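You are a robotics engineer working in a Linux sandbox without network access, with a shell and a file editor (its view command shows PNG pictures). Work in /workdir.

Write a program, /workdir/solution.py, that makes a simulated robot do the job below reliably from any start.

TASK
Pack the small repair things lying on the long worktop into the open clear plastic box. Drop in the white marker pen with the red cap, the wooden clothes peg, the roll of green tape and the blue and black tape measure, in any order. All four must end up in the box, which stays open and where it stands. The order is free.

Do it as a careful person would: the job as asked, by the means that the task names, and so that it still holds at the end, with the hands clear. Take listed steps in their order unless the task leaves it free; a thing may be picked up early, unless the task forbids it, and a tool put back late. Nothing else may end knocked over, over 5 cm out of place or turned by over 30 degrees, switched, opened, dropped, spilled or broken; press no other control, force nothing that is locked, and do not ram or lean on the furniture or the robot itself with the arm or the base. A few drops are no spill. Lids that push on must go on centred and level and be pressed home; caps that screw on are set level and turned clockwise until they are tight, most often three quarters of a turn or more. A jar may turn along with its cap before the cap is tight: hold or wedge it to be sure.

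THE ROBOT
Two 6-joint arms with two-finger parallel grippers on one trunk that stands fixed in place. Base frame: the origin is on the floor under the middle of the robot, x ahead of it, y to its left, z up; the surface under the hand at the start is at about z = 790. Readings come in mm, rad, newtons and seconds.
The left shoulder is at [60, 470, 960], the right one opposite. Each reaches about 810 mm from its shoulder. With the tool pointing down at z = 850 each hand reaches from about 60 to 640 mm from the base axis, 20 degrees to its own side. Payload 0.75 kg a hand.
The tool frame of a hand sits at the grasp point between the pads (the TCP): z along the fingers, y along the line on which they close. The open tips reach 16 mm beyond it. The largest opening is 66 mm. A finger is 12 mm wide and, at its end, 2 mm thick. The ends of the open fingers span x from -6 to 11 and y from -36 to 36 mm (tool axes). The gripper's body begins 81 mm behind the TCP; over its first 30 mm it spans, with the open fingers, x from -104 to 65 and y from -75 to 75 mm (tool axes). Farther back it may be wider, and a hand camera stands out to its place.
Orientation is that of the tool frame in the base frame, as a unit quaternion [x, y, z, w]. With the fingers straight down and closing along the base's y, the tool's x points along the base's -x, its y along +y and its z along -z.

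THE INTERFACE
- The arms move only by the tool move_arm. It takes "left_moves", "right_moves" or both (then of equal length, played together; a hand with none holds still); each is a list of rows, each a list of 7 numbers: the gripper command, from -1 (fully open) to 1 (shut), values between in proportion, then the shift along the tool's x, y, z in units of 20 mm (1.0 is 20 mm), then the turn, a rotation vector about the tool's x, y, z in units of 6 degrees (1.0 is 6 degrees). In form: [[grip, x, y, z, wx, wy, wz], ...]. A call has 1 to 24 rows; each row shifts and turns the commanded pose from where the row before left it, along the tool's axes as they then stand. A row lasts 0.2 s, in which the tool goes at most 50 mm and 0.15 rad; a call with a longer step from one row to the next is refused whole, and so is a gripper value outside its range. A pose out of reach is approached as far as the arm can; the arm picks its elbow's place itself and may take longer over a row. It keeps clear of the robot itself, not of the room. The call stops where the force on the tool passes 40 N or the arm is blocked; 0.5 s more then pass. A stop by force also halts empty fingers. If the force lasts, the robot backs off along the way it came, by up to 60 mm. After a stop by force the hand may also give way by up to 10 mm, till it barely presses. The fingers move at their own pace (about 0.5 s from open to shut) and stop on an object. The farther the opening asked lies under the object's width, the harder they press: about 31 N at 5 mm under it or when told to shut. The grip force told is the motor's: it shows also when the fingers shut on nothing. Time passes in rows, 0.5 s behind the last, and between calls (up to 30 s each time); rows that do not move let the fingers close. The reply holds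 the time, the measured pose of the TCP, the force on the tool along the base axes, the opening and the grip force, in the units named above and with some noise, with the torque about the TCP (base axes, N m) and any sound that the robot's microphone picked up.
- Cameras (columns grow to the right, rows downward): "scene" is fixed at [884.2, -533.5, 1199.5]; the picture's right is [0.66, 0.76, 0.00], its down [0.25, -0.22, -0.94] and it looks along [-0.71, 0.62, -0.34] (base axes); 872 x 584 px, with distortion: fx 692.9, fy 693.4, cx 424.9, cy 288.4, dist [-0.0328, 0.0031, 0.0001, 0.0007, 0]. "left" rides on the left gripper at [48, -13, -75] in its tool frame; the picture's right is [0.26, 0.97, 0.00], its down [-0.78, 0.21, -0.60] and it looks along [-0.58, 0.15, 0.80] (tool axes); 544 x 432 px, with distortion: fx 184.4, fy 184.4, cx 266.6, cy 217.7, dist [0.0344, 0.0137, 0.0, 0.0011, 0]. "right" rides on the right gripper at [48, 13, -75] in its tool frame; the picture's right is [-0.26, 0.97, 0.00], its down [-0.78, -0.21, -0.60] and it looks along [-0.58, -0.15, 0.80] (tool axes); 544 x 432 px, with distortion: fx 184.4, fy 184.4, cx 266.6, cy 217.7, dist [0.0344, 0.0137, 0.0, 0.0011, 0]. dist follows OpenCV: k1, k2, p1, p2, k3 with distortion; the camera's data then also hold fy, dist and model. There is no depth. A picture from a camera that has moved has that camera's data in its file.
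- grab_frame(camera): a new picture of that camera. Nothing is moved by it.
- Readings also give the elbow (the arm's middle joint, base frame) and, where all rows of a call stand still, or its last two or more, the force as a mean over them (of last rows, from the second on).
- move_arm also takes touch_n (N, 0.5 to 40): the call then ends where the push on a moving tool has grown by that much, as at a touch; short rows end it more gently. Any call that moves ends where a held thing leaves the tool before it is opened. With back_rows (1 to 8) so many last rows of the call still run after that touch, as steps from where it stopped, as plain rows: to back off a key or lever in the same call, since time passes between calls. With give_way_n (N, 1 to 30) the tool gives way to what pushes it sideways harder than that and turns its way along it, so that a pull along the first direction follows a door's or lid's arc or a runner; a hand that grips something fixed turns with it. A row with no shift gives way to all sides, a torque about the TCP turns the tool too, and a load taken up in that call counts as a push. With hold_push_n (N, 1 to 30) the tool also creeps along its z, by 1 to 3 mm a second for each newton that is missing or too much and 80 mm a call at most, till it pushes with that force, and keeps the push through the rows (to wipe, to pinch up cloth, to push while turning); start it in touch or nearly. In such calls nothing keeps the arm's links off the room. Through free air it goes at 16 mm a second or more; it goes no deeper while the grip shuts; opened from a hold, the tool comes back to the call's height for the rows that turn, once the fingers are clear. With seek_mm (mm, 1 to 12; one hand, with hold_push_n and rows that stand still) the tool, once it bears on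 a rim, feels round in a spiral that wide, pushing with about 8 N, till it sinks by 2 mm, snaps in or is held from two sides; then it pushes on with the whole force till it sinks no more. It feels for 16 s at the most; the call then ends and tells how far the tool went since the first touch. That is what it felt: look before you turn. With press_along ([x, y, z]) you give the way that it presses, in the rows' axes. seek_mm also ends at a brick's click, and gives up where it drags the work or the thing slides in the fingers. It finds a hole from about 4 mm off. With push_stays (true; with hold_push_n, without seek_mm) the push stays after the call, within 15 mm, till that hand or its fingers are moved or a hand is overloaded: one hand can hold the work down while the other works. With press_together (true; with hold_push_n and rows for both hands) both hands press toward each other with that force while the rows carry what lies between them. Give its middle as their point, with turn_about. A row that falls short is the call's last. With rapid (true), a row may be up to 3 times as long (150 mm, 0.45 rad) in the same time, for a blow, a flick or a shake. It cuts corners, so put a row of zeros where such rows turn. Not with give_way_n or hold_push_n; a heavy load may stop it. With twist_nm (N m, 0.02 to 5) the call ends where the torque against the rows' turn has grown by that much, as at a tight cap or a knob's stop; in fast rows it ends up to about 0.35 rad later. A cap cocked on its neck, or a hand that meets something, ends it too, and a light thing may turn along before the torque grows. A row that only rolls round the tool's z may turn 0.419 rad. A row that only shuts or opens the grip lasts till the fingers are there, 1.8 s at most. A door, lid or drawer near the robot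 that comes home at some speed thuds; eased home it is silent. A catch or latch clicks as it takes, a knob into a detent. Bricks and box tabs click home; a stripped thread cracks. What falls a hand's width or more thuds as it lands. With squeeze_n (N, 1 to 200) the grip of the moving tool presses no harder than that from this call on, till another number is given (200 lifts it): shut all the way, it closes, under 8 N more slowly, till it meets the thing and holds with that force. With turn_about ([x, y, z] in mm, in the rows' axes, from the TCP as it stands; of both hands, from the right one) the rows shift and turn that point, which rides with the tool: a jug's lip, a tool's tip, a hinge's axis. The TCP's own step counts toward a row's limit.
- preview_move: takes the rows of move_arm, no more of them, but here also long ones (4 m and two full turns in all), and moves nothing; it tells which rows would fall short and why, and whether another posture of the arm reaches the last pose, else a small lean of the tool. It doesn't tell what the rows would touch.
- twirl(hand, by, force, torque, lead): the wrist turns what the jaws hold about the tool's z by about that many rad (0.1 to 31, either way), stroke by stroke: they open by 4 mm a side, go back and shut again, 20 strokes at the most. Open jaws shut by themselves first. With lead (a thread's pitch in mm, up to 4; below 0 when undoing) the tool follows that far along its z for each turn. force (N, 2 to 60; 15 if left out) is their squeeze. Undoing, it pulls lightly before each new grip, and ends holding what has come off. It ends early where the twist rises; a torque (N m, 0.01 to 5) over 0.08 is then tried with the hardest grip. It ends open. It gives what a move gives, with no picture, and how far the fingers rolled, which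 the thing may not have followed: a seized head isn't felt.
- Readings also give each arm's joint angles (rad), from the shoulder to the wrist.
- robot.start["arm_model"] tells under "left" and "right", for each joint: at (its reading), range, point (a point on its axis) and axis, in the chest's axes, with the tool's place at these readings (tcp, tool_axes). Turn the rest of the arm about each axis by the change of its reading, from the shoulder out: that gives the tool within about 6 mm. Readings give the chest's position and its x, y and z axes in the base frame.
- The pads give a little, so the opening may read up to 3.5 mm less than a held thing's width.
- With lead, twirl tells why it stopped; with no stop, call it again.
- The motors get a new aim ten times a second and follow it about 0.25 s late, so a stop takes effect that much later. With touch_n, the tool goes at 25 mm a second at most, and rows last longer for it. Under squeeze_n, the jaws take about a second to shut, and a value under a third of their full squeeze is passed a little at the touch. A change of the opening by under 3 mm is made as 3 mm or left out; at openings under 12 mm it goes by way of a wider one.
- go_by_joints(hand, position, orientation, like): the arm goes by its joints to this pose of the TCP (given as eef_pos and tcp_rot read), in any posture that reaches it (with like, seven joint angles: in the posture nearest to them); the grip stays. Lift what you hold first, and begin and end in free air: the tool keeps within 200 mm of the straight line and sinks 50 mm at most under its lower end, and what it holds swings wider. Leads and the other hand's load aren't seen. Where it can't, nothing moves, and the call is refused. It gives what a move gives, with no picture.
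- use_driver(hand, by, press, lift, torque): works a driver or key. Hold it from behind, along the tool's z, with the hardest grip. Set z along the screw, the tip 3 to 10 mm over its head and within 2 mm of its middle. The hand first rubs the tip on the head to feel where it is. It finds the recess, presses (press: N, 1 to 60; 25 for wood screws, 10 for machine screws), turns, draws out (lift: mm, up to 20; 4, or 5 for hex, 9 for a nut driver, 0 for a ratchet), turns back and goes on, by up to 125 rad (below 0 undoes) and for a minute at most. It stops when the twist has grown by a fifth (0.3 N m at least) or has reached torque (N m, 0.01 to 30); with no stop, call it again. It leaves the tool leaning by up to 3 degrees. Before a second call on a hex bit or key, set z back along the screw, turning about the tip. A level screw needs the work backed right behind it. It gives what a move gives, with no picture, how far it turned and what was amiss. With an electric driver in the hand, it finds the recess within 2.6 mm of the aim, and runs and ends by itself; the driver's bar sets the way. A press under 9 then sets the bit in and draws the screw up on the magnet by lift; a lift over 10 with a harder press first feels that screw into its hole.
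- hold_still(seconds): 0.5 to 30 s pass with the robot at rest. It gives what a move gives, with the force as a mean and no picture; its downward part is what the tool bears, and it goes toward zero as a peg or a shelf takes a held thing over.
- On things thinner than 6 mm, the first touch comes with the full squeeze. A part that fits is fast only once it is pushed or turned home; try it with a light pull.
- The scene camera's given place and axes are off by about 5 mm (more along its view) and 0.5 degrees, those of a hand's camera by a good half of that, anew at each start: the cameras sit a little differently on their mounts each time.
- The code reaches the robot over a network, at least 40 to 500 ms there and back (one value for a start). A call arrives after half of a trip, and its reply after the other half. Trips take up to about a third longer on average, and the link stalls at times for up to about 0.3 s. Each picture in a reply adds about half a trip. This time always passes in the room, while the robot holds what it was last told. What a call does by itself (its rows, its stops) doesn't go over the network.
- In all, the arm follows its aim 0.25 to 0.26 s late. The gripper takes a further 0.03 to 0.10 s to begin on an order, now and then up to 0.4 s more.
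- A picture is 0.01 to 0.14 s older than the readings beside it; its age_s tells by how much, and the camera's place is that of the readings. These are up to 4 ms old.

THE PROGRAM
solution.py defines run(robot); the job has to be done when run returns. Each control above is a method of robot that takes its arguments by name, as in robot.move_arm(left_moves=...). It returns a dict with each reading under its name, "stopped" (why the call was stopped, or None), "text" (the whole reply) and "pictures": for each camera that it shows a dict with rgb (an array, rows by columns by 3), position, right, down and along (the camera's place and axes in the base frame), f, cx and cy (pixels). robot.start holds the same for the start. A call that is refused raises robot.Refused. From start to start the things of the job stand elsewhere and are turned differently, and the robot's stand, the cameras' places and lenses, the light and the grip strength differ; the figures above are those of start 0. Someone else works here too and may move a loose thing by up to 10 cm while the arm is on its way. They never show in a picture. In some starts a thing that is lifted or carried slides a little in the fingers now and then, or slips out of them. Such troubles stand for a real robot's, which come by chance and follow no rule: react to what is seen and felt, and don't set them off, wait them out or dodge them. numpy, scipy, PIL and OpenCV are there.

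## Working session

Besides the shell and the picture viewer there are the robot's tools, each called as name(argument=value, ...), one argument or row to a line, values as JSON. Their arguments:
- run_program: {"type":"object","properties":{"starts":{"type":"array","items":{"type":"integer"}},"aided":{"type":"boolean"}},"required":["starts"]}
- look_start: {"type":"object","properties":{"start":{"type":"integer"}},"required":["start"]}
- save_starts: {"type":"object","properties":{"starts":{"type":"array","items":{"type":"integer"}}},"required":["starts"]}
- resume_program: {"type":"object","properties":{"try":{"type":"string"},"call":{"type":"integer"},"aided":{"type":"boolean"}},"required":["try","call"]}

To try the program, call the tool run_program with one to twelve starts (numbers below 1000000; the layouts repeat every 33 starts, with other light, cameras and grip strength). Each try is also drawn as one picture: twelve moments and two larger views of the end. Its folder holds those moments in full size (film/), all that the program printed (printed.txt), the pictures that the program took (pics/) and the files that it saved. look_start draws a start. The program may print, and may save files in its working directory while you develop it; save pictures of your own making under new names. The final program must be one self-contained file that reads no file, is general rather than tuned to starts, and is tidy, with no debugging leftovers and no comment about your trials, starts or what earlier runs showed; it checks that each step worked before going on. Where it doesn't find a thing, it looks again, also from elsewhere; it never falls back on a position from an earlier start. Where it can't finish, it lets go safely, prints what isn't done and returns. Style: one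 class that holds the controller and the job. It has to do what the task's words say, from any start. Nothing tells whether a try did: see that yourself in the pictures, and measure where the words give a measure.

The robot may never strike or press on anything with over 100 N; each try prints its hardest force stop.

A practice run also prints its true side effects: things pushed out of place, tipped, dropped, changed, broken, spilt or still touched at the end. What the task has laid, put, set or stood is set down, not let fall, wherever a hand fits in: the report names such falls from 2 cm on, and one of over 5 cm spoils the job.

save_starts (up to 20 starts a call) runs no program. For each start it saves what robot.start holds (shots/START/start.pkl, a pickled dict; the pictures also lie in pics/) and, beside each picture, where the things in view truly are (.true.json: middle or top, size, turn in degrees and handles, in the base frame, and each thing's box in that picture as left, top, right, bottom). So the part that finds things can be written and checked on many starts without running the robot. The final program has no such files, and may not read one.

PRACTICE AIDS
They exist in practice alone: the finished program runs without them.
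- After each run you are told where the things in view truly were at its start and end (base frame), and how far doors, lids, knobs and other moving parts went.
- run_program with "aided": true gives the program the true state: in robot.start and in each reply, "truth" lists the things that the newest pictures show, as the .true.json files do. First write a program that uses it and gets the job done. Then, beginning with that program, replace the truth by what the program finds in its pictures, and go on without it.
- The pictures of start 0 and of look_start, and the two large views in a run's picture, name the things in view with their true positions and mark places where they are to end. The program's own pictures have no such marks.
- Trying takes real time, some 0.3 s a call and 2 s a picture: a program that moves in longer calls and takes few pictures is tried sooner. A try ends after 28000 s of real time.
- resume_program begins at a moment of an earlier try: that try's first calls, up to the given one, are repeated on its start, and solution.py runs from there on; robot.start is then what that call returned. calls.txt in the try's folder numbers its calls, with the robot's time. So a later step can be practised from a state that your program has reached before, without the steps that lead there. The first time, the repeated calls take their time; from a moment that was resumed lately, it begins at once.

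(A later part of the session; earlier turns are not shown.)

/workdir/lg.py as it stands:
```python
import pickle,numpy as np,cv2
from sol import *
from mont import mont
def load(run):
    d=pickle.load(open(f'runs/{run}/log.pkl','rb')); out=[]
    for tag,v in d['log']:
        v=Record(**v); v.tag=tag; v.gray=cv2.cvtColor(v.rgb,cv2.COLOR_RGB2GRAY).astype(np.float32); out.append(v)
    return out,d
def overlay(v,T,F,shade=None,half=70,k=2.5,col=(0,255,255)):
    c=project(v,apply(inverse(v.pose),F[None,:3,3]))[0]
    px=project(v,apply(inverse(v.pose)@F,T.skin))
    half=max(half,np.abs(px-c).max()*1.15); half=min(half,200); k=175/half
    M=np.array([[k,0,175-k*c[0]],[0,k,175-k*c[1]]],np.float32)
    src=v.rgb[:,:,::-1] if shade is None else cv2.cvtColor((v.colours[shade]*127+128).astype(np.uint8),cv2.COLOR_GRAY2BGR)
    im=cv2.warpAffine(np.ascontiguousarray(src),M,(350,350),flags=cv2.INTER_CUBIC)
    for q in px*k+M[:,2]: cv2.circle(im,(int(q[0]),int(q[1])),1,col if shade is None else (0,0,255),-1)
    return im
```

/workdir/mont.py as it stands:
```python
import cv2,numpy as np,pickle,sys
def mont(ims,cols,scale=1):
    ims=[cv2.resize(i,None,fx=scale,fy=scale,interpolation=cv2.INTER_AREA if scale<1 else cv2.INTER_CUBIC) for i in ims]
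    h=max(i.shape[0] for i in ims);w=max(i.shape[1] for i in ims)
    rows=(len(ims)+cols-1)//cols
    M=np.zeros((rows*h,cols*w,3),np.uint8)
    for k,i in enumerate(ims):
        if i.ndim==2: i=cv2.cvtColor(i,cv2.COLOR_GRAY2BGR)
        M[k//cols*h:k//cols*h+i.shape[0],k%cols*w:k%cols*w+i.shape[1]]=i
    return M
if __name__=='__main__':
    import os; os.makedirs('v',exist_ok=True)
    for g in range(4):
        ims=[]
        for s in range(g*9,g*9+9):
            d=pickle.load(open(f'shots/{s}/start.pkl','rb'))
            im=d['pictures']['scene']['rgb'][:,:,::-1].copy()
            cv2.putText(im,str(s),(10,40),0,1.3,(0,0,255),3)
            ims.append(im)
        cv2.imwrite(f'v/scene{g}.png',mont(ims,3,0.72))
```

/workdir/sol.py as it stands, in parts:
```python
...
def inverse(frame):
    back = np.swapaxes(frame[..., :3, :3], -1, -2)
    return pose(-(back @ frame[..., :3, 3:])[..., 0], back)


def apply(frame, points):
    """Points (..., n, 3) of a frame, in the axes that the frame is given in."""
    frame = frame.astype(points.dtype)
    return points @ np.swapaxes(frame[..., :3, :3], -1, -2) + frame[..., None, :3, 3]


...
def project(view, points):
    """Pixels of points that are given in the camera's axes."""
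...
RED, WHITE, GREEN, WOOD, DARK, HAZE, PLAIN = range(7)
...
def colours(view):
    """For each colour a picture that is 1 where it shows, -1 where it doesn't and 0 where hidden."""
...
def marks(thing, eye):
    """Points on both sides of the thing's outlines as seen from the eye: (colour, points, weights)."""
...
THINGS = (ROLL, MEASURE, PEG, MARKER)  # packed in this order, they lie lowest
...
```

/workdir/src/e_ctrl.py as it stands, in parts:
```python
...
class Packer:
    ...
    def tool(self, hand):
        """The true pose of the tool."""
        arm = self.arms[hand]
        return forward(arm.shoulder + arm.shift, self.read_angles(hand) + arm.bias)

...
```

View /workdir/runs/018_start49/film.png

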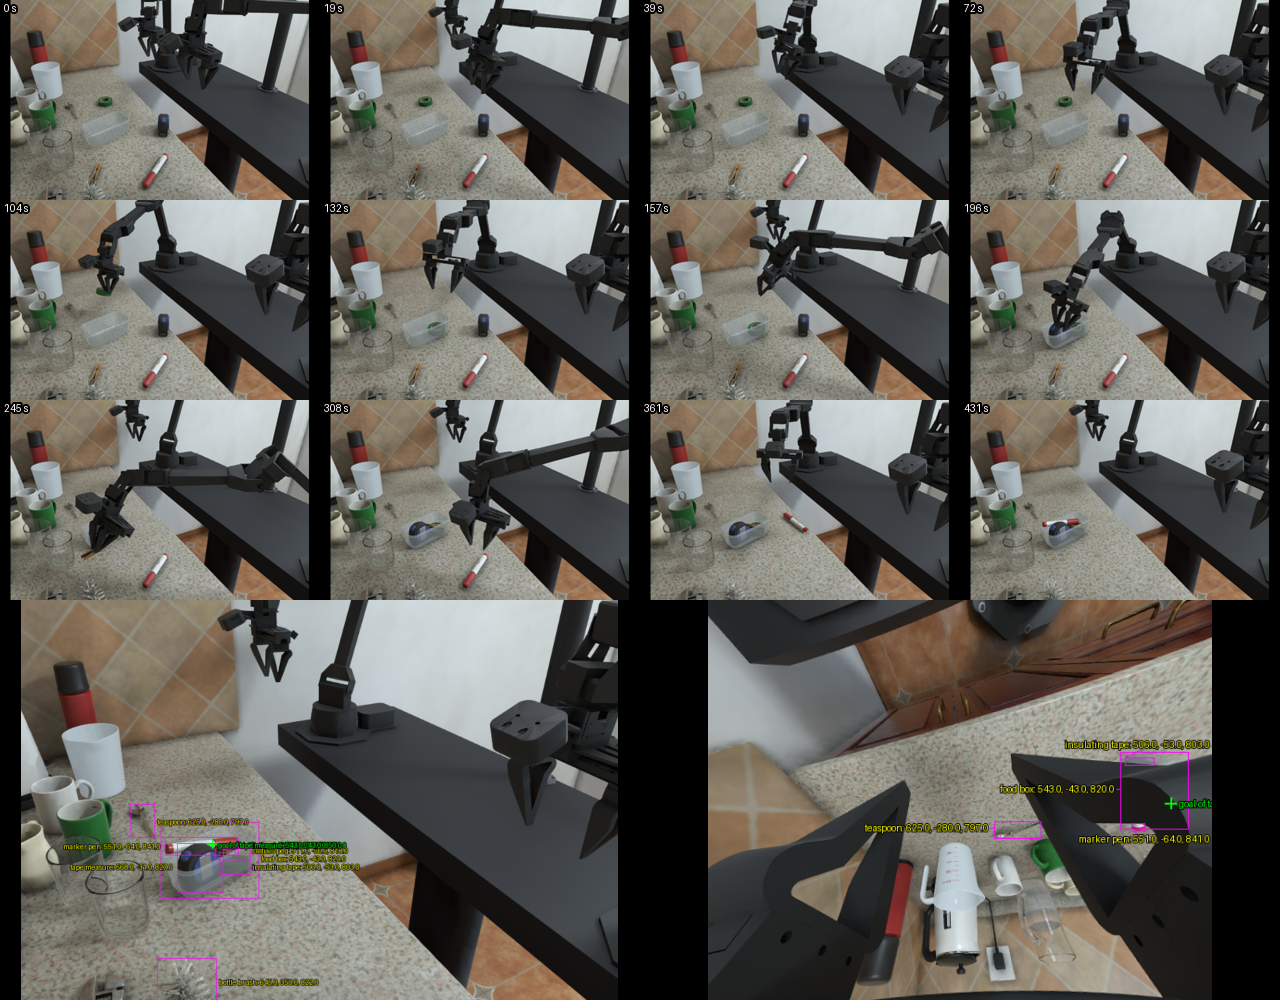

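```bash
cd /workdir; tail -42 runs/018_start49/trace.txt | cut -c1-210; cat q1.py; ls runs/018_start49/film
```

```text
  [221 329s] move l [356. -45. 882.] err [-1.3  1.  -3.9] F [ 14. -28.  -0.] w 15.7 lag [ -3 -43  19] way [-1 -1  1] play [ 2 19  6]
  look #50 l  [-0.3 -0.3  0.3] z 878.2
  [224 332s] move l [356. -45. 826.] err [-1.4 -0.8  4.4] F [ 2. -5.  5.] w 15.7 lag [ 2  5 17] way [1 1 1] play [ 2 22  6]
  [226 334s] move l [356. -45. 826.] err [-0.9 -0.9 -0.2] F [-6. 10.  2.] w 15.7 lag [1 5 2] way [ 1  1 -1] play [ 2 22  6]
  look #51 l  [ 0.4  0.2 -0.6] z 825.5
  [229 336s] move l [356. -45. 812.] err [-0.1  1.6 -1.3] F [-1.  1.  6.] w 15.7 lag [-1  3 17] way [1 1 1] play [ 2 22  7]
LET_GO [229 336s]
  [232 340s] move l [353. -41. 842.] err [2.4 1.3 0.6] F [ 12. -19.  -6.] w 31.7 lag [ -3 -38  13] way [ 1 -1  1] play [ 2 21  7]
  [234 343s] move l [355. -39. 896.] err [-0.3 -0.6 -0.6] F [-0.  2. -7.] w 31.7 lag [ -1 -42  10] way [ 1 -1 -1] play [ 2 21  5]
SEARCH [234 343s]
  note marker pen (358.1 -41.4 799.0 y-80 p0 r0) score 0.70  truth [355.0, -42.0, 799.0] y-80.0 t0
CHOOSE marker pen (19.1 -0.4 11.5 y-2 p10 r-179) cost 11 gap 40 right 
PICK [249 362s]
  [252 371s] move r [361. -60. 896.] err [ 1.2  0.9 -0. ] F [13. 17. -1.] w 39.6 lag [ -1 -27   9] way [ 1 -1  1] play [ 2 18  9]
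  look #56 r  [-0.6 -0.5 -0.1] z 896.2
  note marker pen (357.9 -40.4 799.0 y-80 p0 r0) score 0.66  truth [355.0, -42.0, 799.0] y-80.0 t0
  [255 374s] move r [361. -59. 837.] err [-0.9 -0.2  0.9] F [4. 4. 5.] w 39.6 lag [-1 13  5] way [1 1 1] play [ 2 19  9]
  look #57 r  [-0.1 -0.1 -0.2] z 837.2
  note marker pen (357.7 -40.3 799.0 y-80 p0 r0) score 0.67  truth [355.0, -42.0, 799.0] y-80.0 t0
  [258 377s] move r [361. -59. 811.] err [-0.3  0.5 -0.7] F [-4. -5.  5.] w 39.8 lag [-2 10  9] way [1 1 1] play [ 2 19  9]
  [261 381s] move r [361. -59. 899.] err [0.6 1.4 1.6] F [-3. -4. -9.] w 17.5 lag [ -1 -28  -5] way [ 1 -1 -1] play [ 2 19  8]
  look #58 r  [-0.1  0.2  0.1] z 900.9
  has_moved marker pen True apart 24.2 score 0.62 old 0.48
  hold score 0.48 in tool [-12.9   0.   21.9] d [3.8 0.  8.2] [-0. 17.  0.] room (359.4 -40.8 881.8 y-83 p-17 r2) truth [355.0, -40.0, 892.0] y-80.0 t7
PUT_IN [262 381s]
  look #59 r  [ 0.1 -0.3 -0.3] z 906.3
  has_moved marker pen False apart 40.5 score 0.51 old 0.48
  hold score 0.48 in tool [-12.9   0.   21.9] d [0. 0. 0.] [0. 0. 0.] room (548.7 -65.3 891.6 y-162 p-4 r9) truth [544.0, -63.0, 901.0] y-157.0 t12
  has_moved box False apart 2.0 score 0.30 old 0.09
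  lower (-1.1 -24.8 66.9 y-180 p-4 r9) tool (529.8 -70.7 871.6 y-157 p23 r-170) cost 5
  [269 393s] move r [530. -71. 886.] err [-0.4 -0.2 -0.2] F [4. 5. 5.] w 17.5 lag [-7 11  0] way [-1  1  1] play [ 2 19  6]
  look #60 r  [ 0.   0.1 -0.1] z 885.2
  [272 396s] move r [530. -71. 872.] err [1.2 1.1 4.2] F [ 4.  5. 10.] w 17.5 lag [-7 14  7] way [-1  1  1] play [ 2 19  6]
LET_GO [272 396s]
INSPECT_BOX [275 400s]
FIND_BOX [275 400s]
  note box (543.9 -42.4 790.0 y18 p0 r0) score 0.49  truth [543.0, -43.0, 820.0] y-162.0 t0
  note tape measure (571.2 -29.5 829.0 y-156 p16 r2) score 0.57 IN (30.0 3.9 39.0 y-174 p16 r2) truth [568.0, -31.0, 827.0] y21.0 t1
  note clothes peg (513.9 -50.5 820.5 y143 p4 r0) score 0.41 IN (-31.0 1.6 30.5 y125 p4 r0) truth [511.0, -50.0, 818.0] y144.0 t0
  note marker pen (552.9 -63.0 841.9 y-167 p19 r0) score 0.67 IN (2.2 -22.3 51.9 y176 p19 r0) truth [551.0, -64.0, 841.0] y-168.0 t70
PRINT All four things are in the box.
cpu 70.418795869 calls 292
from lg import *
import sys
vs,d=load(sys.argv[1])
ims=[]
for k in map(int,sys.argv[2:]):
    im=vs[k].rgb[:,:,::-1].copy(); cv2.putText(im,str(k),(5,20),0,0.7,(0,255,255),2); ims.append(im)
while len(ims)%3: ims.append(ims[0]*0)
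cv2.imwrite('v/a.png',np.vstack([np.hstack(ims[i:i+3]) for i in range(0,len(ims),3)]))
00_0s.png
01_19s.png
02_39s.png
03_72s.png
04_104s.png
05_132s.png
06_157s.png
07_196s.png
08_245s.png
09_308s.png
10_361s.png
11_431s.png
```

```bash
cd /workdir; cat lg.py; cat h1.py; cat > q4.py <<'E'
from lg import *
import sys
vs,d=load(sys.argv[1]); ims=[]
TH={t.name:t for t in THINGS}
for k in map(int,sys.argv[2:]):
    v=vs[k]; v.colours=colours(v); T=TH[v.held[0]]; F=v.tool@inverse(v.held[1])
    im=cv2.resize(v.rgb[:,:,::-1],None,fx=1.5,fy=1.5)
    for c,p,w in marks(T,(inverse(F)@v.pose)[:3,3]):
        px=project(v,apply(inverse(v.pose)@F,p)).reshape(-1,6,2)[:,2:4].mean(1)
        for x,y in px: cv2.circle(im,(int(x*1.5),int(y*1.5)),1,(0,255,0),-1)
    col=np.dstack([v.colours[WHITE],v.colours[WHITE],np.maximum(v.colours[RED],v.colours[WHITE])])*127+127
    ims.append(np.hstack([im,cv2.resize(col.astype(np.uint8),None,fx=1.5,fy=1.5)]))
cv2.imwrite('v/a.png',np.vstack(ims))
E
python q4.py 018_start49 58 59
```

```text
import pickle,numpy as np,cv2
from sol import *
from mont import mont
def load(run):
    d=pickle.load(open(f'runs/{run}/log.pkl','rb')); out=[]
    for tag,v in d['log']:
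        v=Record(**v); v.tag=tag; v.gray=cv2.cvtColor(v.rgb,cv2.COLOR_RGB2GRAY).astype(np.float32); out.append(v)
    return out,d
def overlay(v,T,F,shade=None,half=70,k=2.5,col=(0,255,255)):
    c=project(v,apply(inverse(v.pose),F[None,:3,3]))[0]
    px=project(v,apply(inverse(v.pose)@F,T.skin))
    half=max(half,np.abs(px-c).max()*1.15); half=min(half,200); k=175/half
    M=np.array([[k,0,175-k*c[0]],[0,k,175-k*c[1]]],np.float32)
    src=v.rgb[:,:,::-1] if shade is None else cv2.cvtColor((v.colours[shade]*127+128).astype(np.uint8),cv2.COLOR_GRAY2BGR)
    im=cv2.warpAffine(np.ascontiguousarray(src),M,(350,350),flags=cv2.INTER_CUBIC)
    for q in px*k+M[:,2]: cv2.circle(im,(int(q[0]),int(q[1])),1,col if shade is None else (0,0,255),-1)
    return im
from lg import *
import sys
N={'marker pen':'marker pen','tape measure':'tape measure','clothes peg':'clothes peg','roll of tape':'insulating tape'}
TH={t.name:t for t in THINGS}
for run in sys.argv[1:]:
    vs,d=load(run); prev=None; print(run)
    for k,v in enumerate(vs):
        h=getattr(v,'held',None)
        if not h: prev=None; continue
        name,grip=h; thing=TH[name]
        t=v.truth.get(N[name])
        if prev is None: g0=grip; p0=None
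        prev=name
        F=v.tool@inverse(g0); low=apply(F,thing.skin)[:,2].min()-790
        if low<62: continue
        v.colours=colours(v); m=masked(v,footprint(v)[0]>d['front']+3)
        spread=(4,1,3,.04,.04,0) if thing is ROLL else (4,0,3,0,.06,0)
        G,sc=fit(thing,[m],F,spread,v.tool[:3,:3]); _,s0=fit(thing,[m],F,np.zeros(6))
        D=inverse(v.tool)@G; D0=inverse(g0)
        e=np.array(t['centre'])-F[:3,3]
        if p0 is None: p0=e
        print('  %3d %-13s s0 %.2f s %.2f gain %.2f'%(k,name,s0,sc,sc-s0),'d',(D-D0)[:3,3].round(0),np.degrees(rotation_vector(D[:3,:3]@g0[:3,:3])).round(0),'true',(v.tool[:3,:3].T@(e-p0)).round(0),'ez %.0f'%e[2],'tilt',t['tilt'],'%.0f'%np.degrees(np.arccos(F[2,2])))
```

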